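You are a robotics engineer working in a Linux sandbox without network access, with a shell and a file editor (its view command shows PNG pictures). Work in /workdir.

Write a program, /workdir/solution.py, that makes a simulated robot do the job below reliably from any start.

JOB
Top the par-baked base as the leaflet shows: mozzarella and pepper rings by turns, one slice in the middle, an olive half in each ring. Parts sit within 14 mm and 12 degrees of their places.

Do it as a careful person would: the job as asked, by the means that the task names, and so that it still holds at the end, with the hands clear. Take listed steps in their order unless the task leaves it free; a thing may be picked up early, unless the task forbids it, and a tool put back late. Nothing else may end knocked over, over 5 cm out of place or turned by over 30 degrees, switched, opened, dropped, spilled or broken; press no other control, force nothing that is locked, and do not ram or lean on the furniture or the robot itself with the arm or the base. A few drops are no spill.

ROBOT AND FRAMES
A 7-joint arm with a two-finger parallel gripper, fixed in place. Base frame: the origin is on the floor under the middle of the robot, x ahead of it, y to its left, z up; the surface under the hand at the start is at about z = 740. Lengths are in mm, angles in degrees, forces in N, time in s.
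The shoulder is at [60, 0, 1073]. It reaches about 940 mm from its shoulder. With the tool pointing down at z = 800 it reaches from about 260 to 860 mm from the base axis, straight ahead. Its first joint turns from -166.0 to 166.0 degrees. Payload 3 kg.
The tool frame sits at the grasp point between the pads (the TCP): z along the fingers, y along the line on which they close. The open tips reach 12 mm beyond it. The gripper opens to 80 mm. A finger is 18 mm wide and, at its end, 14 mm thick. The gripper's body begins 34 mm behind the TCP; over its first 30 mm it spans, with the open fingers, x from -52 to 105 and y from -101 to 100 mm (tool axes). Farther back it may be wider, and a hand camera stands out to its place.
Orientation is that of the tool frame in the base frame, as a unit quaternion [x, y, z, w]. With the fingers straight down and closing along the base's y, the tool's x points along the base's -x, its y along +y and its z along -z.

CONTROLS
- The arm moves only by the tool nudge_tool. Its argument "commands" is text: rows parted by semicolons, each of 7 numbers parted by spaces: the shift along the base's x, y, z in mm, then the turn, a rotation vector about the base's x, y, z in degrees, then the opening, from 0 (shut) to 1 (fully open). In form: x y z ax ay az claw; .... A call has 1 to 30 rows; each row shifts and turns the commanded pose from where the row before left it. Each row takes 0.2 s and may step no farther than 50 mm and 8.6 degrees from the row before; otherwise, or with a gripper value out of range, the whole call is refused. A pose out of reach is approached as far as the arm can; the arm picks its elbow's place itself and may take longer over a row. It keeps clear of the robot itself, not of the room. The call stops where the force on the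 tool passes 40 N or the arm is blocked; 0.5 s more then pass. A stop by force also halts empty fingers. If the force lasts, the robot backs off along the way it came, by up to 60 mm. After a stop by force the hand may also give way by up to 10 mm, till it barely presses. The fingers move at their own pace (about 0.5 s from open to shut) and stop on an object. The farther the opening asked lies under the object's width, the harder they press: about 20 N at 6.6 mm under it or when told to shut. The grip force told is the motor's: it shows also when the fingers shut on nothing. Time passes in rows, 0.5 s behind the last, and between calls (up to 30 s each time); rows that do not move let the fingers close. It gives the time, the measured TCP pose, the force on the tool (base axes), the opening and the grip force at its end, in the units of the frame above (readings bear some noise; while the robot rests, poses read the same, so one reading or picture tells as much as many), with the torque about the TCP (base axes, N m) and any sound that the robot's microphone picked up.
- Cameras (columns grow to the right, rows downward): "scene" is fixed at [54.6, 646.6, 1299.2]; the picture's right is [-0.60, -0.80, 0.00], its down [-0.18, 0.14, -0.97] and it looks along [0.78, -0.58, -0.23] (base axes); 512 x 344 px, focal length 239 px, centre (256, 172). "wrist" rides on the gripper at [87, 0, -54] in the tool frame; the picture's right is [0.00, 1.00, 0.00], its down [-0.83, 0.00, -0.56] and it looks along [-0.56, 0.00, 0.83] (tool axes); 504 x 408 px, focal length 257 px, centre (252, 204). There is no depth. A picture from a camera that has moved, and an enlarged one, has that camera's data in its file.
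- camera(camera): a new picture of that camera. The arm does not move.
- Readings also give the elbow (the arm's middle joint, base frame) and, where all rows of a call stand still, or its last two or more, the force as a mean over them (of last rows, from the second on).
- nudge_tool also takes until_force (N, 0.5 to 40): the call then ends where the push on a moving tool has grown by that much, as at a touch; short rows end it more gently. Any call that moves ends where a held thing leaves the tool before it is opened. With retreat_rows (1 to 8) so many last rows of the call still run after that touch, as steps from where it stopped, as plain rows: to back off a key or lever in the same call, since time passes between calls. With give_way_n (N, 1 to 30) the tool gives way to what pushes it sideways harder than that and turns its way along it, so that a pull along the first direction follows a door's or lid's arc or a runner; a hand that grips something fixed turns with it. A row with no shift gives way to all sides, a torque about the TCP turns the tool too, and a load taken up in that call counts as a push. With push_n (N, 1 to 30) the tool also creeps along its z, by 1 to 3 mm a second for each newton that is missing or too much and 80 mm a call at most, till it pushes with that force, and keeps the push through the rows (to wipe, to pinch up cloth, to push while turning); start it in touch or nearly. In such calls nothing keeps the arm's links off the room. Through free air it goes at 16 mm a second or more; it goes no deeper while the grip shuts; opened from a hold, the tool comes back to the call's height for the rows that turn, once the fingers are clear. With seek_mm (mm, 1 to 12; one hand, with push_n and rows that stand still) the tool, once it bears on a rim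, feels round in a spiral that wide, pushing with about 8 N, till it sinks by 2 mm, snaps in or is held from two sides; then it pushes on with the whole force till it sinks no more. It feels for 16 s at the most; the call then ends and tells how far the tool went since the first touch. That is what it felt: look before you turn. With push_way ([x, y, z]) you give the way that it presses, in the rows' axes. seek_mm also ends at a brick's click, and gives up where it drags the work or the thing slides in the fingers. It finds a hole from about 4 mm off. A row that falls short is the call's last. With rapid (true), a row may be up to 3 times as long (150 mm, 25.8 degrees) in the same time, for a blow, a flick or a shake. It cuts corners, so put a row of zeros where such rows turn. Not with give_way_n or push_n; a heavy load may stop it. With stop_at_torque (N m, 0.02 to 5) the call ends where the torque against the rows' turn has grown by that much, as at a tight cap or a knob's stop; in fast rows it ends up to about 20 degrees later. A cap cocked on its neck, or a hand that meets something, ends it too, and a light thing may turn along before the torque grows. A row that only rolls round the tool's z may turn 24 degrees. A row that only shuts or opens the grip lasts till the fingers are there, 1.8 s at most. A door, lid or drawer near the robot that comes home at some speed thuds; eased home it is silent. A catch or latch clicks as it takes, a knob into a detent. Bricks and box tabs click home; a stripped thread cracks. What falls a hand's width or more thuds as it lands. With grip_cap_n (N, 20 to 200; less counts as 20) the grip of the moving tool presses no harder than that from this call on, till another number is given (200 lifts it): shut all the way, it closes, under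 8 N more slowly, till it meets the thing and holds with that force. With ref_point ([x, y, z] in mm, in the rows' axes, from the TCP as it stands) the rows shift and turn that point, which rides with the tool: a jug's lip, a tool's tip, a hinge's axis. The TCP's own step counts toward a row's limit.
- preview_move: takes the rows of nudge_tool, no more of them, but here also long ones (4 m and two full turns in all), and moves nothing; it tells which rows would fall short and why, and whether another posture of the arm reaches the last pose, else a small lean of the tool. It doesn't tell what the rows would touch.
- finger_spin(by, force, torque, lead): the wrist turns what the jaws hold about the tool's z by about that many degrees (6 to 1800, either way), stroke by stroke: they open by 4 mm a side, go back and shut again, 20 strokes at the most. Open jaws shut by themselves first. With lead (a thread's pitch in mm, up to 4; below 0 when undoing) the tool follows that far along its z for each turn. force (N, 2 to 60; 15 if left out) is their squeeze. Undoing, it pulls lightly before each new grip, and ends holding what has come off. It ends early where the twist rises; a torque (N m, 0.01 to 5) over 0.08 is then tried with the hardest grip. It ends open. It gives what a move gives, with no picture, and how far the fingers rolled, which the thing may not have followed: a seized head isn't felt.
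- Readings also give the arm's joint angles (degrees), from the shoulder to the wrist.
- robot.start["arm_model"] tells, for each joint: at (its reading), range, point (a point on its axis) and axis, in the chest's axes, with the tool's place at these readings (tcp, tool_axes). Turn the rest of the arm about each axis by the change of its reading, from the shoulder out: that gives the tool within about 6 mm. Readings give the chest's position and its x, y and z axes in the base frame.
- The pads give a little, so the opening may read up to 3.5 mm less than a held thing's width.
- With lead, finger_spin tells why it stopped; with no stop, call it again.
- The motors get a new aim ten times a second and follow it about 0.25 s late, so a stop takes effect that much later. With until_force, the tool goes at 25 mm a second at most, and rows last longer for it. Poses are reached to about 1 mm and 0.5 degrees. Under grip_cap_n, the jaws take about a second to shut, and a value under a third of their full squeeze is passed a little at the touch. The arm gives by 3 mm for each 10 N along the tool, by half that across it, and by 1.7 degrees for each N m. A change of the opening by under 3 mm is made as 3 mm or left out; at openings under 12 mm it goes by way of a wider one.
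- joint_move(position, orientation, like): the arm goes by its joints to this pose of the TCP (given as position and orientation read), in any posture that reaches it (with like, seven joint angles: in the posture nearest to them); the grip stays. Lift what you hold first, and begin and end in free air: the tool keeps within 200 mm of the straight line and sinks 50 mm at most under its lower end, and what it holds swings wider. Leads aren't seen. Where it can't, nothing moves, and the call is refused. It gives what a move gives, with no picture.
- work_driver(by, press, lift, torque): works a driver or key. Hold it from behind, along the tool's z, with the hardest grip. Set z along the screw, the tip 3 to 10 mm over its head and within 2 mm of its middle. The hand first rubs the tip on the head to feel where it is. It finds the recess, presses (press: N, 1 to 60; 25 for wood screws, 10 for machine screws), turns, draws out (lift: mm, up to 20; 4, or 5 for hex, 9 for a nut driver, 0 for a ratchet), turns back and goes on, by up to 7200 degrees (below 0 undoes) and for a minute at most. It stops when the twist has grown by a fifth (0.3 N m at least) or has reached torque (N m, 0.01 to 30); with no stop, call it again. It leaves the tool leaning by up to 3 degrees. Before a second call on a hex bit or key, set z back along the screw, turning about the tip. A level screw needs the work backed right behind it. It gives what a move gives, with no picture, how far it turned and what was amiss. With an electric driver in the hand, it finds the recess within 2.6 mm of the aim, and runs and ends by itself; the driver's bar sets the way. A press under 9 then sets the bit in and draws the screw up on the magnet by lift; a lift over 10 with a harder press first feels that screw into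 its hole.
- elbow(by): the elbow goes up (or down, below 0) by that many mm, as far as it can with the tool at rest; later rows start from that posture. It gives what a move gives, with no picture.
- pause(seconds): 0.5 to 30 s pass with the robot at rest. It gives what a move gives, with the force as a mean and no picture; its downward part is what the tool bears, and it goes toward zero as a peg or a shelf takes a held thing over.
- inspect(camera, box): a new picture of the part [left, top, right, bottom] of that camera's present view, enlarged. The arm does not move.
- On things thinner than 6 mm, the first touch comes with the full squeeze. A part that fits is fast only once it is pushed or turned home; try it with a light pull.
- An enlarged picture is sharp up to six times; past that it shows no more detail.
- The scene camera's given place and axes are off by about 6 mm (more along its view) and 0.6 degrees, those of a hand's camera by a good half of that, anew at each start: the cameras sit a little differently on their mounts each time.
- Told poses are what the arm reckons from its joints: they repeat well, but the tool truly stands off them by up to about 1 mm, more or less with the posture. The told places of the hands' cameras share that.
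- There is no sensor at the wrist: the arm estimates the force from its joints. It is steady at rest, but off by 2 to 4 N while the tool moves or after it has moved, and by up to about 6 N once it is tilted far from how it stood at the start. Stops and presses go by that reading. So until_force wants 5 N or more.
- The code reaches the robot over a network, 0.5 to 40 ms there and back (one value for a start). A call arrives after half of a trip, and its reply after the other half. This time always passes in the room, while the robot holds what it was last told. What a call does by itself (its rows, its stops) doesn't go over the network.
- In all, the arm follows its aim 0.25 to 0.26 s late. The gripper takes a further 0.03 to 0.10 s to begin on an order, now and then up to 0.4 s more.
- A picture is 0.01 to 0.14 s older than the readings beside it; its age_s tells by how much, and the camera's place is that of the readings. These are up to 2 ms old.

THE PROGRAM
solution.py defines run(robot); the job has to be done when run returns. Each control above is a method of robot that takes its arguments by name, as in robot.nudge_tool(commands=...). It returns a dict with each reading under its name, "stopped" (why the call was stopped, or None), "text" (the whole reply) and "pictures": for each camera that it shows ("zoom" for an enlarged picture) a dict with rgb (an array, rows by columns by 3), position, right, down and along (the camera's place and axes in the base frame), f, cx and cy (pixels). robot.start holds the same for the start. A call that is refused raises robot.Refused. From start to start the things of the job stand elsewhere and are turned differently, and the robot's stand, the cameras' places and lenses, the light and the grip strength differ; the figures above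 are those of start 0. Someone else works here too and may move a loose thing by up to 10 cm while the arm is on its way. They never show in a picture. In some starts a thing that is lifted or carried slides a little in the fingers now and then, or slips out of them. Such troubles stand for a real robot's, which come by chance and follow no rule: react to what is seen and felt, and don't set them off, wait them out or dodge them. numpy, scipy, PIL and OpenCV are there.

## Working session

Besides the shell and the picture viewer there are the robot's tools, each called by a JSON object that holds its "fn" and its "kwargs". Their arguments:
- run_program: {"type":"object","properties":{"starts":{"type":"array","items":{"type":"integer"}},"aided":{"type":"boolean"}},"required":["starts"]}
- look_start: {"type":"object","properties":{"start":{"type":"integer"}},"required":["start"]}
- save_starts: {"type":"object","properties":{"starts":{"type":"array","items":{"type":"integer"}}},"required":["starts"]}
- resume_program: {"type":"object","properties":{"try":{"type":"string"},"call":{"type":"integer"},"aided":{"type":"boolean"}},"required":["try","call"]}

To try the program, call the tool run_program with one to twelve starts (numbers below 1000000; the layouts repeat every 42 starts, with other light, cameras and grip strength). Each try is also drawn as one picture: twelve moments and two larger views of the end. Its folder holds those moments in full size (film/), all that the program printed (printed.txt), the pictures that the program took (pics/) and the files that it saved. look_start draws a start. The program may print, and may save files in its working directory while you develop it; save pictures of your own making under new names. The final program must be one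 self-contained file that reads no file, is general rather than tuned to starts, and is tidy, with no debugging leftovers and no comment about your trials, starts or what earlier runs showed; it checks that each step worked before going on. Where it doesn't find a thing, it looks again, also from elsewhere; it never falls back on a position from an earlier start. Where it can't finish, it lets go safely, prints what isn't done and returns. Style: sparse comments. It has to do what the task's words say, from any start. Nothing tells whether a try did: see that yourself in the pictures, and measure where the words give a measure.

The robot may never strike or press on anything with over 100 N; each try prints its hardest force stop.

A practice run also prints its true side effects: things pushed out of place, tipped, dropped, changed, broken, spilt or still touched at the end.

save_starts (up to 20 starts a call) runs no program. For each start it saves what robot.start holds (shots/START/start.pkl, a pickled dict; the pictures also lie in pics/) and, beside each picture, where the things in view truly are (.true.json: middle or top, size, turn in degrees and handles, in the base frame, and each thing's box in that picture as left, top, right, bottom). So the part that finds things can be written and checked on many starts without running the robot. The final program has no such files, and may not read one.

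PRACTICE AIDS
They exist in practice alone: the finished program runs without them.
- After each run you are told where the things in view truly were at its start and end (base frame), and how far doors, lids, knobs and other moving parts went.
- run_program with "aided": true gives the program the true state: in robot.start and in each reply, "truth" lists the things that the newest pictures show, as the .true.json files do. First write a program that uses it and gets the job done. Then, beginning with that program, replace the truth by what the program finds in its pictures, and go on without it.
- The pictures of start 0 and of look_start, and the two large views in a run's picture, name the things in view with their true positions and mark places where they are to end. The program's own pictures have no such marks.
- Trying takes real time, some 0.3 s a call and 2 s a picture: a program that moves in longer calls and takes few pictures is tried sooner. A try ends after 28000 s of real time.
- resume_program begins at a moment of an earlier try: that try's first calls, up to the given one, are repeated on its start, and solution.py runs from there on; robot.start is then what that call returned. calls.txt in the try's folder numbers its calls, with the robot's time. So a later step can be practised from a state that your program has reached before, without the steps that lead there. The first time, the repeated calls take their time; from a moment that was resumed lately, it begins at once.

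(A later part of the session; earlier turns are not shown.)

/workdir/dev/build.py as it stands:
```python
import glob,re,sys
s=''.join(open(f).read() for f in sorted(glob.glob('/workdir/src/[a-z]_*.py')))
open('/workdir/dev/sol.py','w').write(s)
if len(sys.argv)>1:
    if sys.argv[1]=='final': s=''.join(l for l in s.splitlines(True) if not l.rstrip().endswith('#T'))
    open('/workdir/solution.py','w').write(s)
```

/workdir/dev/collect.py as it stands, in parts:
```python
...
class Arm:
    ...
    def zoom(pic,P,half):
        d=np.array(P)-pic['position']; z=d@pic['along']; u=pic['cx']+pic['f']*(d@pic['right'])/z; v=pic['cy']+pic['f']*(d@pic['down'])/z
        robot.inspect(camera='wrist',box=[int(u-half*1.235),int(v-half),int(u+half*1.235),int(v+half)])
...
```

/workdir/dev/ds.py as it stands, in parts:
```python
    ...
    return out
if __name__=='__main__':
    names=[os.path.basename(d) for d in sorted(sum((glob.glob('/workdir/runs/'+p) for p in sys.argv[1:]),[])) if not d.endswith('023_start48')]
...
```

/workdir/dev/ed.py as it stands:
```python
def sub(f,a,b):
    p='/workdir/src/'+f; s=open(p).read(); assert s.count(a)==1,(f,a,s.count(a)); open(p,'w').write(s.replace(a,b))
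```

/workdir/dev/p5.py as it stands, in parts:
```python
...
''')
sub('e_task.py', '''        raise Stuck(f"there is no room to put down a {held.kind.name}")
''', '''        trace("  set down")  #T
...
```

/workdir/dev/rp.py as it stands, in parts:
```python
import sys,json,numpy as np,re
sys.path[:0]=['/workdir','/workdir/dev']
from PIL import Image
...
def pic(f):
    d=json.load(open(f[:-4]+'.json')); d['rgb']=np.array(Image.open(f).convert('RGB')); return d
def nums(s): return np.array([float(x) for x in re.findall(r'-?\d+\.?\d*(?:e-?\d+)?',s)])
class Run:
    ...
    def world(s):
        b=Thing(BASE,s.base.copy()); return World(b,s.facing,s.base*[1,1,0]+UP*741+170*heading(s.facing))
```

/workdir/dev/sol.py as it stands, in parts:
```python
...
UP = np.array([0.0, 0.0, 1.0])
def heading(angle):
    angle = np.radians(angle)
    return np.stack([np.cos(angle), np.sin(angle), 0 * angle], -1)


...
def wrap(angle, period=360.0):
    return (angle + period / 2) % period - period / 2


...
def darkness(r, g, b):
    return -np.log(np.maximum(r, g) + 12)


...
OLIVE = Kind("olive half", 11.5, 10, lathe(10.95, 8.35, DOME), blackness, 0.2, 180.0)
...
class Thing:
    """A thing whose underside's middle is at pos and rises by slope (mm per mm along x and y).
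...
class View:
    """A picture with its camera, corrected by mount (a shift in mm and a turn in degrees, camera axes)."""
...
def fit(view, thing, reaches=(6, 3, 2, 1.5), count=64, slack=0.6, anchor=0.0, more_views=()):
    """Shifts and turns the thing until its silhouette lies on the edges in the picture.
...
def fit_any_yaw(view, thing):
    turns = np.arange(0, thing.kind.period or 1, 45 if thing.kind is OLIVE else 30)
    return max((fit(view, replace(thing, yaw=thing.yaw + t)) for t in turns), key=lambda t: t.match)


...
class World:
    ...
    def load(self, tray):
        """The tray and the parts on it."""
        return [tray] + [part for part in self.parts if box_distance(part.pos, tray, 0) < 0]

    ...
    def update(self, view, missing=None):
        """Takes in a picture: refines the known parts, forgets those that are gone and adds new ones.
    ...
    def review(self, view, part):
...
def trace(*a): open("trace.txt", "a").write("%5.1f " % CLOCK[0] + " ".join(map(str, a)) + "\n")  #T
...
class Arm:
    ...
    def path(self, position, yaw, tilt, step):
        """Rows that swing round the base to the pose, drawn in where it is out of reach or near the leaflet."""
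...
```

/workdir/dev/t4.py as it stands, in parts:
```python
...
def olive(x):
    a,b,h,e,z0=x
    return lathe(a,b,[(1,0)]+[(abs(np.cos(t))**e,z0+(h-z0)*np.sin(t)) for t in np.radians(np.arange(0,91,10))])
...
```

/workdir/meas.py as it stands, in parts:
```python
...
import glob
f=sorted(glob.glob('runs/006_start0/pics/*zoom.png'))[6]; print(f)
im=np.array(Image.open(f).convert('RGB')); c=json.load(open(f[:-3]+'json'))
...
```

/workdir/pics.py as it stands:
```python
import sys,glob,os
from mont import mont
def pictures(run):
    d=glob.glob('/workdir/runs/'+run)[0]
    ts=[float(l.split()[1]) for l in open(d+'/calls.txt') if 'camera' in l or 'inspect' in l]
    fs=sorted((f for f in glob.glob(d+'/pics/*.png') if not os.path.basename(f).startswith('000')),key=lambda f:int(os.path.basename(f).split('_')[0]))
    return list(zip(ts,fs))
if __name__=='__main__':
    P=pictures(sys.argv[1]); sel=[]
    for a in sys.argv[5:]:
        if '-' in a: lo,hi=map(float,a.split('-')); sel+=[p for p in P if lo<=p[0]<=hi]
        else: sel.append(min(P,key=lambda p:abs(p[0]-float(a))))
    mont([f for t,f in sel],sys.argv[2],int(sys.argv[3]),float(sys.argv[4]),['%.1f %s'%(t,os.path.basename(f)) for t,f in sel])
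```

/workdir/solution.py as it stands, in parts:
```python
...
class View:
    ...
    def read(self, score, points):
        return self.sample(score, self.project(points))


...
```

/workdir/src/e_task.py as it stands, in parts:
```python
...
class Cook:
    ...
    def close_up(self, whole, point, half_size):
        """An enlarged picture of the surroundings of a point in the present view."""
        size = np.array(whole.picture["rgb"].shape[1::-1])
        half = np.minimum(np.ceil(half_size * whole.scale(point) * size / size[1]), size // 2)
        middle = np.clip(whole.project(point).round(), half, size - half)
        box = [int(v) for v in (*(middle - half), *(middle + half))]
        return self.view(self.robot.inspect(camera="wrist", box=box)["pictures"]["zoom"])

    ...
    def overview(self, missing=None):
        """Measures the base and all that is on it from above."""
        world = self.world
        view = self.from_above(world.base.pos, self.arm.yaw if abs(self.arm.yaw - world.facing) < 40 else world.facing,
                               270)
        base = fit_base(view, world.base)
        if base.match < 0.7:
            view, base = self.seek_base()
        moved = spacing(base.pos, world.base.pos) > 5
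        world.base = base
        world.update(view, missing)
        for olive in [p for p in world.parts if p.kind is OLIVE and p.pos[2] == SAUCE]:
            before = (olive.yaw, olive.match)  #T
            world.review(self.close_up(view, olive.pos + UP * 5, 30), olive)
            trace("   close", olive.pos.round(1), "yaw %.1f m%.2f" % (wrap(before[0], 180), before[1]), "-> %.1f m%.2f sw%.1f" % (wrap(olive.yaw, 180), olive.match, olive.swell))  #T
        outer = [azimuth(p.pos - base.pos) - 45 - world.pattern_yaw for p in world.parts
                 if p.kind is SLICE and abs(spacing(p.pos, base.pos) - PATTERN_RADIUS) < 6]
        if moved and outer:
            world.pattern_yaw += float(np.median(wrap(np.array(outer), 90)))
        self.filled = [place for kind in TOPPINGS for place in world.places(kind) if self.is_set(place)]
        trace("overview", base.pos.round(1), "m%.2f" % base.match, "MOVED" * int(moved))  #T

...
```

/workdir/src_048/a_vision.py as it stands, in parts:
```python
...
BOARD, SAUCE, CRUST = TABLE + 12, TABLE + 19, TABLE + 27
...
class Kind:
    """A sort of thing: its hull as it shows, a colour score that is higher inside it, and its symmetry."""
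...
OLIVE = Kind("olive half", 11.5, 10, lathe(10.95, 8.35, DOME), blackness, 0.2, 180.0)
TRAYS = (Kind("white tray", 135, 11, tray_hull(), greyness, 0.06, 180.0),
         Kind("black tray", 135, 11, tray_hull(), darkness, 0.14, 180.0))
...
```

View /tmp/z.png

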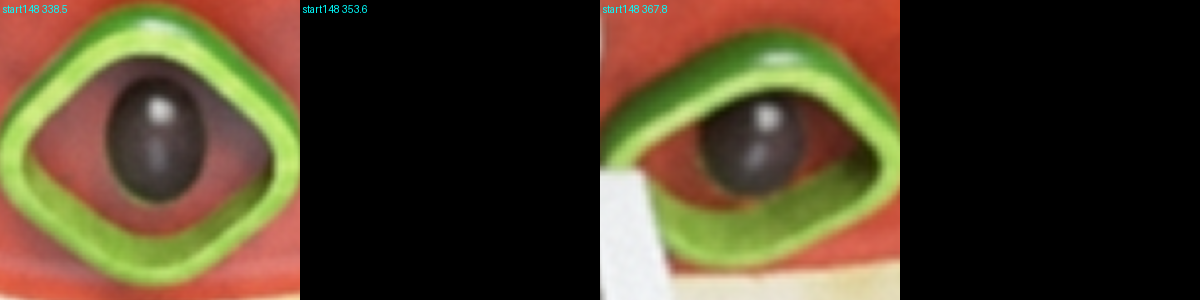

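```bash
cd /workdir; nproc; cat > /tmp/t5.py <<'E'
import sys,pickle; sys.path.insert(0,'/workdir/dev')
from rp import *
from multiprocessing import Pool
S=pickle.load(open('/tmp/olset.pkl','rb'))
def mk(wd,ws):
    def s(r,g,b):
        high=np.maximum(r,g)
        return wd*darkness(r,g,b)-ws*(high-np.minimum(np.minimum(r,g),b))/(high+20)
    return s
K={'cur':OLIVE,'dark':replace(OLIVE,score=mk(1,0)),'.6':replace(OLIVE,score=mk(1,0.6)),'2':replace(OLIVE,score=mk(0.7,1.6))}
def cur(v,t):
    f=fit(v,t)
    return fit_any_yaw(v,f) if f.match<0.8*f.seen else f
def two(v,t):
    f=max((fit(v,t,r) for r in ((2,1.5,1.5),(6,3,2,1.5))),key=lambda t:t.match)
    return max(f,fit_any_yaw(v,f),key=lambda t:t.match) if f.match<0.8*f.seen else f
def multi(v,t):
    f=fit(v,t)
    if f.match<0.95*f.seen:
        f=max([f]+[fit(v,replace(s,pos=s.pos+d),(2,1.5,1.5)) for s in (t,f) for d in [0*UP,*(2*heading(np.arange(4)*90.))]],key=lambda t:t.match)
    return max(f,fit_any_yaw(v,f),key=lambda t:t.match) if f.match<0.8*f.seen else f
M={'cur':cur,'two':two,'multi':multi}
def one(s):
    v=View(s[3],s[4],s[5]); out={}
    for kn,k in K.items():
        for mn,m in M.items():
            f=m(v,Thing(k,s[6].copy(),s[7])); out[kn,mn]=(wrap(f.yaw-s[7],180),f.match/max(f.seen,.01),f.swell)
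    return out
if __name__=='__main__':
    with Pool(4) as p: O=p.map(one,S,chunksize=8)
    pickle.dump(O,open('/tmp/olout.pkl','wb'))
    for typ in('put','over'):
        for key in O[0]:
            a=np.array([o[key] for o,s in zip(O,S) if s[0]==typ])
            print(typ,key,'mad %.2f  >5: %d >7: %d >9.5: %d  match %.3f <.8: %d'%(np.median(np.abs(a[:,0])),(abs(a[:,0])>5).sum(),(abs(a[:,0])>7).sum(),(abs(a[:,0])>9.5).sum(),a[:,1].mean(),(a[:,1]<.8).sum()))
    for o,s in zip(O,S):
        if abs(o['cur','cur'][0])>6: print(s[0],s[1],s[2],s[6][:2],' '.join('%s/%s %.0f(%.2f)'%(*k,*o[k][:2]) for k in o if k[1]!='two' ))
E
OMP_NUM_THREADS=1 python3 /tmp/t5.py
```

```text
2
put ('cur', 'cur') mad 1.48  >5: 16 >7: 3 >9.5: 2  match 0.986 <.8: 4
put ('cur', 'two') mad 1.36  >5: 14 >7: 4 >9.5: 3  match 0.986 <.8: 4
put ('cur', 'multi') mad 1.48  >5: 17 >7: 4 >9.5: 3  match 0.986 <.8: 4
put ('dark', 'cur') mad 1.61  >5: 19 >7: 5 >9.5: 3  match 0.977 <.8: 13
put ('dark', 'two') mad 1.43  >5: 17 >7: 3 >9.5: 1  match 0.978 <.8: 12
put ('dark', 'multi') mad 1.61  >5: 18 >7: 4 >9.5: 2  match 0.979 <.8: 12
put ('.6', 'cur') mad 1.47  >5: 16 >7: 4 >9.5: 3  match 0.980 <.8: 8
put ('.6', 'two') mad 1.40  >5: 12 >7: 3 >9.5: 2  match 0.982 <.8: 7
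put ('.6', 'multi') mad 1.47  >5: 16 >7: 3 >9.5: 2  match 0.982 <.8: 7
put ('2', 'cur') mad 1.56  >5: 22 >7: 12 >9.5: 9  match 0.975 <.8: 12
put ('2', 'two') mad 1.51  >5: 14 >7: 7 >9.5: 2  match 0.978 <.8: 10
put ('2', 'multi') mad 1.48  >5: 15 >7: 7 >9.5: 3  match 0.979 <.8: 9
over ('cur', 'cur') mad 1.72  >5: 22 >7: 7 >9.5: 1  match 0.968 <.8: 9
over ('cur', 'two') mad 1.58  >5: 23 >7: 5 >9.5: 0  match 0.969 <.8: 9
over ('cur', 'multi') mad 1.69  >5: 21 >7: 5 >9.5: 0  match 0.970 <.8: 9
over ('dark', 'cur') mad 1.32  >5: 17 >7: 12 >9.5: 9  match 0.889 <.8: 67
over ('dark', 'two') mad 1.33  >5: 14 >7: 9 >9.5: 6  match 0.891 <.8: 67
over ('dark', 'multi') mad 1.32  >5: 15 >7: 10 >9.5: 6  match 0.893 <.8: 67
over ('.6', 'cur') mad 1.35  >5: 14 >7: 9 >9.5: 3  match 0.932 <.8: 33
over ('.6', 'two') mad 1.31  >5: 11 >7: 5 >9.5: 1  match 0.934 <.8: 29
over ('.6', 'multi') mad 1.30  >5: 10 >7: 5 >9.5: 1  match 0.935 <.8: 31
over ('2', 'cur') mad 2.33  >5: 34 >7: 5 >9.5: 1  match 0.990 <.8: 0
over ('2', 'two') mad 2.33  >5: 31 >7: 9 >9.5: 2  match 0.990 <.8: 0
over ('2', 'multi') mad 2.33  >5: 34 >7: 5 >9.5: 1  match 0.991 <.8: 0
over 033_start100 432.7 [432.9 469.6] cur/cur -6(1.00) cur/multi -6(1.00) dark/cur -3(0.83) dark/multi -3(0.83) .6/cur -4(0.92) .6/multi -5(0.94) 2/cur -7(1.00) 2/multi -7(1.00)
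over 033_start103 384.8 [ 710.9 -147.4] cur/cur 7(0.83) cur/multi 7(0.84) dark/cur 9(0.73) dark/multi 9(0.73) .6/cur 8(0.81) .6/multi 9(0.81) 2/cur 5(0.86) 2/multi 5(0.86)
put 033_start97 319.7 [534.7 577.8] cur/cur 14(1.00) cur/multi 14(1.00) dark/cur 15(1.00) dark/multi 15(1.00) .6/cur 14(1.00) .6/multi 14(1.00) 2/cur 14(1.00) 2/multi 14(1.00)
put 033_start97 419.0 [534.3 578.1] cur/cur 10(0.98) cur/multi 10(0.98) dark/cur 10(1.00) dark/multi 10(1.00) .6/cur 10(0.98) .6/multi 10(0.98) 2/cur 9(0.97) 2/multi 9(0.97)
over 033_start98 383.9 [587.4  78.7] cur/cur -7(1.00) cur/multi -7(1.00) dark/cur -5(0.92) dark/multi -5(0.92) .6/cur -5(1.00) .6/multi -5(1.00) 2/cur -7(1.00) 2/multi -7(1.00)
over 034_start110 388.2 [ 714.6 -147.5] cur/cur -7(1.00) cur/multi -7(1.00) dark/cur -3(0.78) dark/multi -2(0.78) .6/cur -4(0.83) .6/multi -5(0.84) 2/cur -7(1.00) 2/multi -7(1.00)
over 034_start111 401.6 [661.    5.5] cur/cur -8(0.91) cur/multi -8(0.91) dark/cur -7(0.88) dark/multi -7(0.88) .6/cur -9(0.86) .6/multi -8(0.88) 2/cur -11(0.83) 2/multi -10(0.84)
over 034_start111 401.6 [736.5 -70.4] cur/cur -19(0.69) cur/multi -3(0.78) dark/cur -17(0.66) dark/multi -2(0.73) .6/cur -9(0.70) .6/multi -1(0.77) 2/cur -5(0.84) 2/multi -5(0.84)
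over 038_start134 342.5 [ 661.9 -147.6] cur/cur -8(1.00) cur/multi -8(1.00) dark/cur 1(0.81) dark/multi 1(0.81) .6/cur -5(0.84) .6/multi -4(0.86) 2/cur -6(1.00) 2/multi -6(1.00)
over 038_start137 368.0 [608.6 399.8] cur/cur -8(0.91) cur/multi -7(0.94) dark/cur -7(0.72) dark/multi -7(0.73) .6/cur -6(0.77) .6/multi -6(0.80) 2/cur -8(1.00) 2/multi -8(1.00)
put 045_start111 574.1 [736.2 -72.3] cur/cur -8(0.77) cur/multi -8(0.77) dark/cur -8(0.75) dark/multi -8(0.75) .6/cur -8(0.77) .6/multi -8(0.77) 2/cur -11(0.81) 2/multi -13(0.83)
put 045_start120 669.0 [736.6  81.8] cur/cur 6(1.00) cur/multi 6(1.00) dark/cur 6(1.00) dark/multi 6(1.00) .6/cur 6(1.00) .6/multi 6(1.00) 2/cur 6(1.00) 2/multi 6(1.00)
put 046_start110 397.5 [638.  -70.6] cur/cur -7(1.00) cur/multi -7(1.00) dark/cur -7(0.84) dark/multi -7(0.84) .6/cur -6(0.88) .6/multi -6(0.88) 2/cur -6(1.00) 2/multi -6(1.00)
over 046_start121 402.2 [663.7 -96.7] cur/cur -8(1.00) cur/multi -8(1.00) dark/cur -7(0.78) dark/multi -7(0.78) .6/cur -9(0.80) .6/multi -8(0.80) 2/cur -7(1.00) 2/multi -7(1.00)
over 049_start114 913.7 [712.1 -93. ] cur/cur -6(1.00) cur/multi -6(1.00) dark/cur -3(0.78) dark/multi -3(0.78) .6/cur -5(0.86) .6/multi -5(0.86) 2/cur -6(1.00) 2/multi -6(1.00)
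over 049_start119 638.0 [665.1 -97.6] cur/cur 9(0.75) cur/multi 7(0.73) dark/cur 11(0.72) dark/multi 11(0.72) .6/cur 10(0.75) .6/multi 10(0.75) 2/cur 3(1.00) 2/multi 3(1.00)
```

```bash
cd /workdir; cat > /tmp/t6.py <<'E'
import sys,glob; sys.path.insert(0,'/workdir/dev')
from rp import *
T={145:(-86,-88,-88,-87),146:(-89,-88,89,-89),147:(-43,-43,-44,-43),148:(-44,-43,135,133),149:(-89,91,-89,-88),150:(-90,-88,-90,-89),151:(-46,-43,137,134),152:(90,87,89,-91)}
def mk(wd,ws):
    def s(r,g,b):
        high=np.maximum(r,g)
        return wd*darkness(r,g,b)-ws*(high-np.minimum(np.minimum(r,g),b))/(high+20)
    return s
def lum(r,g,b): return -np.log(r+g+b+30)
def gb(r,g,b): return -np.log(g+b+20)
K={'cur':OLIVE}
for n,s in (('dark',darkness),('lum',lum),('gb',gb),('.4',mk(1,.4))):
    for c in (0.2,0.12): K[n+str(c)]=replace(OLIVE,score=s,contrast=c)
D=[]
for s,tr in T.items():
    R=Run('051_start%d'%s)
    fs=sorted(glob.glob(R.dir+'/pics/*zoom.png'),key=lambda s:int(s.split('/')[-1].split('_')[0]))[-4:]
    L=[l for l in R.T if 'close' in l][-4:]
    for f_,l,y in zip(fs,L,tr):
        n=nums(l); D.append((View(pic(f_),R.mount),n[1:4],n[4],y))
e=np.array([wrap(d[2]-d[3],180) for d in D]); print('wide mean %.2f sd %.2f max %.1f'%(e.mean(),e.std(),abs(e).max()))
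for kn,k in K.items():
  for reaches,slack in (((6,3,2,1.5),0.6),((2.5,1.5,1,1),0.6),((2.5,1.5,1,1),0.3)):
    for dy in (0,15):
        F=[fit(v,Thing(k,p,y0+dy),reaches,slack=slack) for v,p,y0,y in D]
        e=np.array([wrap(f.yaw-d[3],180) for f,d in zip(F,D)]); m=np.array([f.match for f in F])
        print(kn,reaches,slack,dy,'mean %.2f sd %.2f max %.1f  match %.2f min %.2f sw %.2f'%(e.mean(),e.std(),abs(e).max(),m.mean(),m.min(),np.mean([f.swell for f in F])))
E
python3 /tmp/t6.py
```

```text
wide mean 0.15 sd 1.46 max 3.2
cur (6, 3, 2, 1.5) 0.6 0 mean 0.15 sd 2.40 max 5.6  match 0.99 min 0.91 sw -0.03
cur (6, 3, 2, 1.5) 0.6 15 mean 0.15 sd 2.44 max 5.5  match 0.99 min 0.91 sw -0.03
cur (2.5, 1.5, 1, 1) 0.6 0 mean 0.20 sd 2.47 max 5.7  match 0.99 min 0.89 sw -0.03
cur (2.5, 1.5, 1, 1) 0.6 15 mean 0.30 sd 2.50 max 5.6  match 0.99 min 0.91 sw -0.03
cur (2.5, 1.5, 1, 1) 0.3 0 mean 0.45 sd 2.57 max 5.9  match 0.95 min 0.81 sw -0.02
cur (2.5, 1.5, 1, 1) 0.3 15 mean 0.40 sd 2.55 max 5.6  match 0.95 min 0.83 sw -0.02
dark0.2 (6, 3, 2, 1.5) 0.6 0 mean 0.69 sd 1.25 max 3.2  match 0.99 min 0.88 sw 0.16
dark0.2 (6, 3, 2, 1.5) 0.6 15 mean 0.65 sd 1.26 max 3.1  match 0.99 min 0.88 sw 0.16
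dark0.2 (2.5, 1.5, 1, 1) 0.6 0 mean 0.69 sd 1.25 max 3.3  match 0.99 min 0.89 sw 0.16
dark0.2 (2.5, 1.5, 1, 1) 0.6 15 mean 0.64 sd 1.23 max 3.3  match 0.99 min 0.89 sw 0.16
dark0.2 (2.5, 1.5, 1, 1) 0.3 0 mean 0.82 sd 1.30 max 3.8  match 0.97 min 0.81 sw 0.17
dark0.2 (2.5, 1.5, 1, 1) 0.3 15 mean 0.79 sd 1.29 max 3.9  match 0.97 min 0.80 sw 0.16
dark0.12 (6, 3, 2, 1.5) 0.6 0 mean 0.67 sd 1.25 max 3.0  match 1.00 min 0.97 sw 0.16
dark0.12 (6, 3, 2, 1.5) 0.6 15 mean 0.67 sd 1.28 max 3.3  match 1.00 min 0.97 sw 0.16
dark0.12 (2.5, 1.5, 1, 1) 0.6 0 mean 0.68 sd 1.26 max 3.1  match 1.00 min 0.97 sw 0.16
dark0.12 (2.5, 1.5, 1, 1) 0.6 15 mean 0.64 sd 1.25 max 3.3  match 0.99 min 0.97 sw 0.16
dark0.12 (2.5, 1.5, 1, 1) 0.3 0 mean 0.82 sd 1.28 max 3.8  match 0.98 min 0.86 sw 0.17
dark0.12 (2.5, 1.5, 1, 1) 0.3 15 mean 0.79 sd 1.29 max 3.9  match 0.98 min 0.86 sw 0.16
lum0.2 (6, 3, 2, 1.5) 0.6 0 mean 1.31 sd 1.44 max 4.2  match 0.94 min 0.66 sw 0.26
lum0.2 (6, 3, 2, 1.5) 0.6 15 mean 1.32 sd 1.40 max 4.2  match 0.94 min 0.66 sw 0.26
lum0.2 (2.5, 1.5, 1, 1) 0.6 0 mean 1.27 sd 1.47 max 4.2  match 0.94 min 0.66 sw 0.26
lum0.2 (2.5, 1.5, 1, 1) 0.6 15 mean 1.31 sd 1.40 max 4.2  match 0.94 min 0.66 sw 0.26
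lum0.2 (2.5, 1.5, 1, 1) 0.3 0 mean 1.29 sd 1.39 max 4.1  match 0.93 min 0.59 sw 0.26
lum0.2 (2.5, 1.5, 1, 1) 0.3 15 mean 1.31 sd 1.39 max 4.1  match 0.94 min 0.59 sw 0.26
lum0.12 (6, 3, 2, 1.5) 0.6 0 mean 1.34 sd 1.40 max 4.2  match 0.98 min 0.72 sw 0.27
lum0.12 (6, 3, 2, 1.5) 0.6 15 mean 1.33 sd 1.41 max 4.2  match 0.98 min 0.72 sw 0.27
lum0.12 (2.5, 1.5, 1, 1) 0.6 0 mean 1.32 sd 1.42 max 4.2  match 0.98 min 0.73 sw 0.26
lum0.12 (2.5, 1.5, 1, 1) 0.6 15 mean 1.33 sd 1.39 max 4.2  match 0.98 min 0.73 sw 0.27
lum0.12 (2.5, 1.5, 1, 1) 0.3 0 mean 1.36 sd 1.34 max 4.1  match 0.97 min 0.64 sw 0.26
lum0.12 (2.5, 1.5, 1, 1) 0.3 15 mean 1.33 sd 1.41 max 4.1  match 0.97 min 0.62 sw 0.26
gb0.2 (6, 3, 2, 1.5) 0.6 0 mean 3.04 sd 9.92 max 56.9  match 0.83 min 0.38 sw 0.32
gb0.2 (6, 3, 2, 1.5) 0.6 15 mean 3.09 sd 10.06 max 57.6  match 0.84 min 0.38 sw 0.32
gb0.2 (2.5, 1.5, 1, 1) 0.6 0 mean 1.12 sd 2.42 max 5.8  match 0.84 min 0.50 sw 0.33
gb0.2 (2.5, 1.5, 1, 1) 0.6 15 mean 1.26 sd 2.36 max 5.6  match 0.84 min 0.50 sw 0.34
gb0.2 (2.5, 1.5, 1, 1) 0.3 0 mean 1.17 sd 2.29 max 5.6  match 0.82 min 0.47 sw 0.33
gb0.2 (2.5, 1.5, 1, 1) 0.3 15 mean 1.15 sd 2.35 max 5.6  match 0.82 min 0.48 sw 0.33
gb0.12 (6, 3, 2, 1.5) 0.6 0 mean 1.49 sd 2.20 max 5.7  match 0.90 min 0.64 sw 0.33
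gb0.12 (6, 3, 2, 1.5) 0.6 15 mean 3.17 sd 9.66 max 55.5  match 0.90 min 0.45 sw 0.32
gb0.12 (2.5, 1.5, 1, 1) 0.6 0 mean 1.53 sd 2.21 max 5.7  match 0.90 min 0.64 sw 0.33
gb0.12 (2.5, 1.5, 1, 1) 0.6 15 mean 1.51 sd 2.20 max 5.6  match 0.90 min 0.66 sw 0.33
gb0.12 (2.5, 1.5, 1, 1) 0.3 0 mean 1.45 sd 2.09 max 5.6  match 0.88 min 0.56 sw 0.32
gb0.12 (2.5, 1.5, 1, 1) 0.3 15 mean 1.45 sd 2.15 max 5.6  match 0.88 min 0.58 sw 0.33
.40.2 (6, 3, 2, 1.5) 0.6 0 mean 0.60 sd 1.44 max 4.0  match 0.99 min 0.92 sw 0.10
.40.2 (6, 3, 2, 1.5) 0.6 15 mean 0.60 sd 1.51 max 4.2  match 0.99 min 0.92 sw 0.10
.40.2 (2.5, 1.5, 1, 1) 0.6 0 mean 0.60 sd 1.51 max 4.1  match 0.99 min 0.94 sw 0.10
.40.2 (2.5, 1.5, 1, 1) 0.6 15 mean 0.64 sd 1.45 max 4.4  match 0.99 min 0.92 sw 0.10
.40.2 (2.5, 1.5, 1, 1) 0.3 0 mean 0.73 sd 1.44 max 4.1  match 0.96 min 0.86 sw 0.10
.40.2 (2.5, 1.5, 1, 1) 0.3 15 mean 0.77 sd 1.55 max 4.3  match 0.96 min 0.84 sw 0.10
.40.12 (6, 3, 2, 1.5) 0.6 0 mean 0.59 sd 1.45 max 4.0  match 0.99 min 0.94 sw 0.10
.40.12 (6, 3, 2, 1.5) 0.6 15 mean 0.60 sd 1.52 max 4.2  match 0.99 min 0.92 sw 0.10
.40.12 (2.5, 1.5, 1, 1) 0.6 0 mean 0.59 sd 1.51 max 4.1  match 0.99 min 0.95 sw 0.10
.40.12 (2.5, 1.5, 1, 1) 0.6 15 mean 0.62 sd 1.46 max 4.4  match 0.99 min 0.95 sw 0.10
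.40.12 (2.5, 1.5, 1, 1) 0.3 0 mean 0.72 sd 1.44 max 4.1  match 0.97 min 0.86 sw 0.10
.40.12 (2.5, 1.5, 1, 1) 0.3 15 mean 0.76 sd 1.55 max 4.3  match 0.96 min 0.84 sw 0.10
```

```bash
cd /workdir/dev; cat > e1.py <<'E'
from ed import sub
sub('e_task.py', '''        for olive in [p for p in world.parts if p.kind is OLIVE and p.pos[2] == SAUCE]:
            before = (olive.yaw, olive.match)  #T
            world.review(self.close_up(view, olive.pos + UP * 5, 30), olive)
            trace("   close", olive.pos.round(1), "yaw %.1f m%.2f" % (wrap(before[0], 180), before[1]), "-> %.1f m%.2f sw%.1f" % (wrap(olive.yaw, 180), olive.match, olive.swell))  #T
''', '''        for olive in [p for p in world.parts if p.kind is OLIVE and p.pos[2] == SAUCE]:
            found = fit_any_yaw(self.close_up(view, olive.pos + UP * 5, 30), replace(olive, kind=OLIVE_UP_CLOSE))
            trace("   close", olive.pos.round(1), "yaw %.1f m%.2f" % (wrap(olive.yaw, 180), olive.match), "-> %.1f m%.2f sw%.1f" % (wrap(found.yaw, 180), found.match, found.swell))  #T
            if found.match > 0.8:
                vars(olive).update(vars(found), kind=OLIVE)
''')
sub('a_vision.py', '''TRAYS = (Kind(''', '''OLIVE_UP_CLOSE = replace(OLIVE, score=darkness, contrast=0.12)  # its rim mirrors the colour of the sauce
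TRAYS = (Kind(''')
E
python3 e1.py; rm e1.py; python3 build.py dev; cat > /tmp/t7.py <<'E'
import sys,glob; sys.path.insert(0,'/workdir/dev')
from rp import *
R=Run('051_start148')
v=View(pic(R.dir+'/pics/240_zoom.png'),R.mount)
f=fit_any_yaw(v,Thing(OLIVE_UP_CLOSE,np.array([429.7,575.8,759]),-66.2)); print(f.pos,f.yaw,f.match,f.swell,f.doubt)
E
python3 /tmp/t7.py; cd ..; ./acc_show.sh 051_start152 300 600 150
```

```text
[429.46282024 577.92320076 759.        ] -44.03704216355271 1.0 0.05610663160245189 7.061635313200095
301.3 hand [ 1.4 0.5 15.1] yaw 0.1 m0.31/0.48 sw0.2 True w16.2 F9.5
303.5 put [712.4 7.2 759. ] drop 10.0 yaw -90 [ 0.1 -0.1 0.8]
306.6 -> [0.8 0. 0. ] yaw -0.8 m0.83
314.0 pick olive [ 658.7 -349.8 744. ] yaw 56 m1.00 grip -124/0 w28/13.8 c0.4 now [0.3 0.3] 1.00/1.00
318.8 hand [-0.5 0.6 14.9] yaw 3.2 m0.50/0.50 sw0.3 True w16.2 F9.0
321.8 hand [-0.6 0.5 14.9] yaw 0.8 m0.38/0.50 sw0.4 True w16.2 F9.1
323.9 put [789. -68.8 759. ] drop 8.5 yaw -92 [-0.2 -0.2 0.5]
327.1 gone slice [ 766.8 -120.7 759. ] m0.55 True True
327.1 -> [0.6 0.5 0. ] yaw -3.4 m0.83
327.1 seems unfilled
331.4 new slice [ 767.1 -121.4 759. ] [0. 0. 0.] m0.78 sw0.2 9
331.4 close [713.7 6.9 759. ] yaw 89.5 m1.00 -> -87.7 m1.00 sw-0.1
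331.4 close [790.1 -69.1 759. ] yaw 86.7 m0.83 -> 89.8 m0.92 sw0.2
336.2 push olive [ 599.7 -299.9 744. ] (([ 576.2, -299.9, 764.6]), ([ 602.2, -299.9, 764.6]), '-0/0')
350.4 gone olive [ 600.4 -300.3 744. ] m0.41 True True
350.4 new olive [ 615.1 -299.9 744. ] [0. 0. 0.] m1.00 sw0.1 9
362.0 examine olive [ 615.1 -299.9 744. ] [0. 0. 0.] -> [ 614.6 -299.8 743.9] [-0.02 -0.04 0. ] m1.00/1.00 sw0.1
369.2 pick olive [ 614.9 -299.8 744. ] yaw -75 m1.00 grip -22/0 w31/17.1 c1.7 now [-0.3 0.1] 1.00/1.00
374.0 hand [-0.6 1.4 14.4] yaw -38.6 m0.70/0.72 sw0.3 True w19.5 F8.5
375.2 hand [-0.7 1.4 14.4] yaw -39.5 m0.69/0.72 sw0.3 True w19.5 F8.4
378.0 put [ 652. -302.6 744. ] drop 2.5 yaw -22 [-0.1 0.2 0.4]
381.1 -> [-0. 1.2 0. ] yaw -11.0 m1.00
392.7 examine olive [ 651.9 -301.4 744. ] [0. 0. 0.] -> [ 652.2 -301.3 743.9] [-0.03 -0.05 0. ] m1.00/1.00 sw0.1
396.4 pick olive [ 652.1 -301.8 744. ] yaw -73 m1.00 grip 107/0 w28/13.8 c0.3 now [0.1 0.2] 1.00/1.00
401.0 hand [ 0.3 -1.2 13.6] yaw 1.3 m0.50/0.50 sw0.2 True w15.8 F10.0
403.4 hand [-0.7 -1.1 13.6] yaw 0.4 m0.47/0.47 sw0.3 True w15.8 F10.1
405.7 put [638.3 -68.2 759. ] drop 10.0 yaw 90 [ 0.3 0.1 -0.5]
409.1 -> [ 1.3 -0.7 0. ] yaw -0.6 m1.00
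414.6 push olive [ 608.8 -401.8 744. ] (([ 592.2, -418.5, 764.6]), ([ 610.6, -400.1, 764.6]), '45/0')
429.5 gone olive [ 609.2 -402.1 744. ] m0.09 True True
429.5 new olive [ 622.5 -388.7 744. ] [0. 0. 0.] m1.00 sw0.1 9
442.1 examine olive [ 622.5 -388.7 744. ] [0. 0. 0.] -> [ 622.2 -388.8 743.8] [ 0. -0.04 0. ] m1.00/1.00 sw0.1
449.2 pick olive [ 622.1 -388.6 744. ] yaw -56 m1.00 grip -41/0 w28/14.2 c0.6 now [-0.2 0.1] 1.00/1.00
454.2 hand [-0.6 1.4 13.7] yaw -11.7 m0.53/0.55 sw0.5 True w16.2 F9.3
456.8 STOP stopped in row 10: the held thing left the tool; the commanded pose is now the measured one [ 713.3 -144.1 793.8] [ 714.1 -143.9 793.7] [0.
456.8 hand [-15.1 -3.4 13.7] yaw -81.9 m0.09/0.42 sw-0.0 False w13.9 F0.0
465.4 new olive [ 714.8 -150.5 759. ] [0. 0. 0.] m0.91 sw-0.6 9
476.8 examine olive [ 714.8 -150.5 759. ] [0. 0. 0.] -> [ 713.2 -151.4 759.8] [-0.14 -0.29 0. ] m0.73/1.00 sw0.0
490.8 pick ring [ 714.3 -144.4 759. ] yaw 90 m1.00 grip 45/0 w53/42.0 c2.6 now [-0.1 0. ] 0.98/1.00
495.0 hand [ 8.1 0.1 14.9] yaw -2.0 m0.61/0.67 sw0.9 True w43.9 F5.2
497.0 hand [10. 0.5 14.9] yaw -5.9 m0.55/0.70 sw1.0 True w43.9 F4.8
499.7 put [ 652.9 -301.1 744. ] drop 2.5 yaw 45 [-0.5 0.1 0.1]
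503.0 -> [0.4 0.8 0. ] yaw -0.5 m1.00
515.1 examine olive [ 713.2 -151.5 759.8] [-0.14 -0.29 0. ] -> [ 713.7 -151.1 759. ] [-0.06 -0.04 0. ] m1.00/1.00 sw-0.0
521.0 pick olive [ 713.9 -151.1 759. ] yaw 90 m1.00 grip 90/0 w28/13.8 c0.2 now [-0.2 0.3] 1.00/1.00
525.2 hand [-3. -0.9 14.3] yaw -6.0 m0.50/0.50 sw0.3 True w15.8 F9.0
527.6 hand [-3. -1.1 14.3] yaw -5.3 m0.50/0.50 sw0.4 True w15.8 F9.3
530.6 put [ 713.4 -362.7 744. ] drop 2.5 yaw 95 [ 0.2 0. -0.6]
533.7 -> [ 1.9 -2.8 0. ] yaw 4.1 m1.00
533.7 seems unfilled
538.3 close [713.6 6.9 759. ] yaw -87.7 m1.00 -> -87.2 m1.00 sw-0.1
538.3 close [790. -69.1 759. ] yaw 89.8 m0.92 -> 89.5 m0.94 sw0.2
538.3 close [639.2 -68.6 759. ] yaw 89.5 m1.00 -> 89.4 m1.00 sw0.1
543.8 pick ring [ 653.8 -300.2 744. ] yaw 90 m0.84 grip -45/0 w58/42.0 c0.1 now [-0.7 0.3] 0.97/1.00
548.6 hand [ 0.2 2.4 13.9] yaw -0.2 m0.52/0.62 sw1.0 True w44.2 F5.3
550.6 hand [-0.4 1. 13.9] yaw 6.6 m0.50/0.61 sw1.1 True w44.2 F5.3
552.9 put [ 713.5 -144.2 759. ] drop 11.5 yaw -45 [ 0. -0.3 -0.1]
556.2 -> [0.6 0.6 0. ] yaw 0.5 m1.00
567.2 examine olive [ 715.3 -365.5 744. ] [0. 0. 0.] -> [ 715.2 -365.3 744. ] [-0.06 -0.03 0. ] m1.00/1.00 sw0.1
571.2 pick olive [ 715.2 -365.7 744. ] yaw 94 m1.00 grip 94/0 w28/13.8 c0.3 now [-0.1 0.2] 1.00/1.00
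576.0 hand [-0.9 -1.1 14.1] yaw 1.9 m0.52/0.52 sw0.2 True w16.2 F9.6
578.5 hand [-0.2 -0.7 14.1] yaw 0.8 m0.50/0.50 sw0.2 True w16.2 F9.5
580.7 put [ 713.9 -143.8 759. ] drop 10.0 yaw 89 [ 0.4 -0.4 0.1]
583.8 -> [ 1.3 -0.4 0. ] yaw -1.2 m1.00
588.7 close [713.7 6.9 759. ] yaw -87.2 m1.00 -> -87.5 m1.00 sw-0.1
588.7 close [790.1 -69.1 759. ] yaw 89.5 m0.94 -> 89.9 m0.91 sw0.2
588.7 close [639.3 -68.6 759. ] yaw 89.4 m1.00 -> 89.6 m1.00 sw0.1
588.7 close [ 715.2 -144.6 759. ] yaw 89.0 m1.00 -> 87.4 m0.97 sw0.0
```

```bash
cd /workdir; cp -r src src_052; cd dev; python3 build.py final; cd ..; wc -l solution.py; awk 'length>120' solution.py; grep -n "trace\|CLOCK\|#\|open(" solution.py; python3 - <<'E'
import ast,re
s=open('/workdir/solution.py').read(); t=ast.parse(s)
names=set()
for n in ast.walk(t):
    if isinstance(n,(ast.FunctionDef,ast.ClassDef)): names.add(n.name)
    elif isinstance(n,ast.Name) and isinstance(n.ctx,ast.Store): names.add(n.id)
    elif isinstance(n,ast.alias): names.add(n.asname or n.name)
print([n for n in names if len(re.findall(r'\b'+re.escape(n)+r'\b',s))<2])
for f in ast.walk(t):
    if isinstance(f,ast.FunctionDef):
        st={n.id for n in ast.walk(f) if isinstance(n,ast.Name) and isinstance(n.ctx,ast.Store)}|{a.arg for a in f.args.args}
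        ld={n.id for n in ast.walk(f) if isinstance(n,ast.Name) and isinstance(n.ctx,ast.Load)}
        if st-ld-{'_','self'}: print(f.name,st-ld-{'_','self'})
E
python3 -m pyflakes solution.py 2>&1 | head; grep -n -B3 -A3 "^SHOULDER" solution.py
```

```text
1589 solution.py
108:OLIVE_UP_CLOSE = replace(OLIVE, score=darkness, contrast=0.12)  # its rim mirrors the colour of the sauce
[]
darkness {'b'}
greyness {'g'}
python3.13: No module named pyflakes
610-                     and (not kind.period or abs(wrap(part.yaw - place.yaw, kind.period)) < angle)), None)
611-
612-
613:SHOULDER = np.array([60.0, 0.0, 1073.0])
614-MAX_STRETCH = 714.0
615-YAW_RANGE = (-105.0, 192.0)
616-CAMERA, CAMERA_ALONG = np.array([87.0, 0.0, -54.0]), np.array([-0.56, 0.0, 0.83])
```

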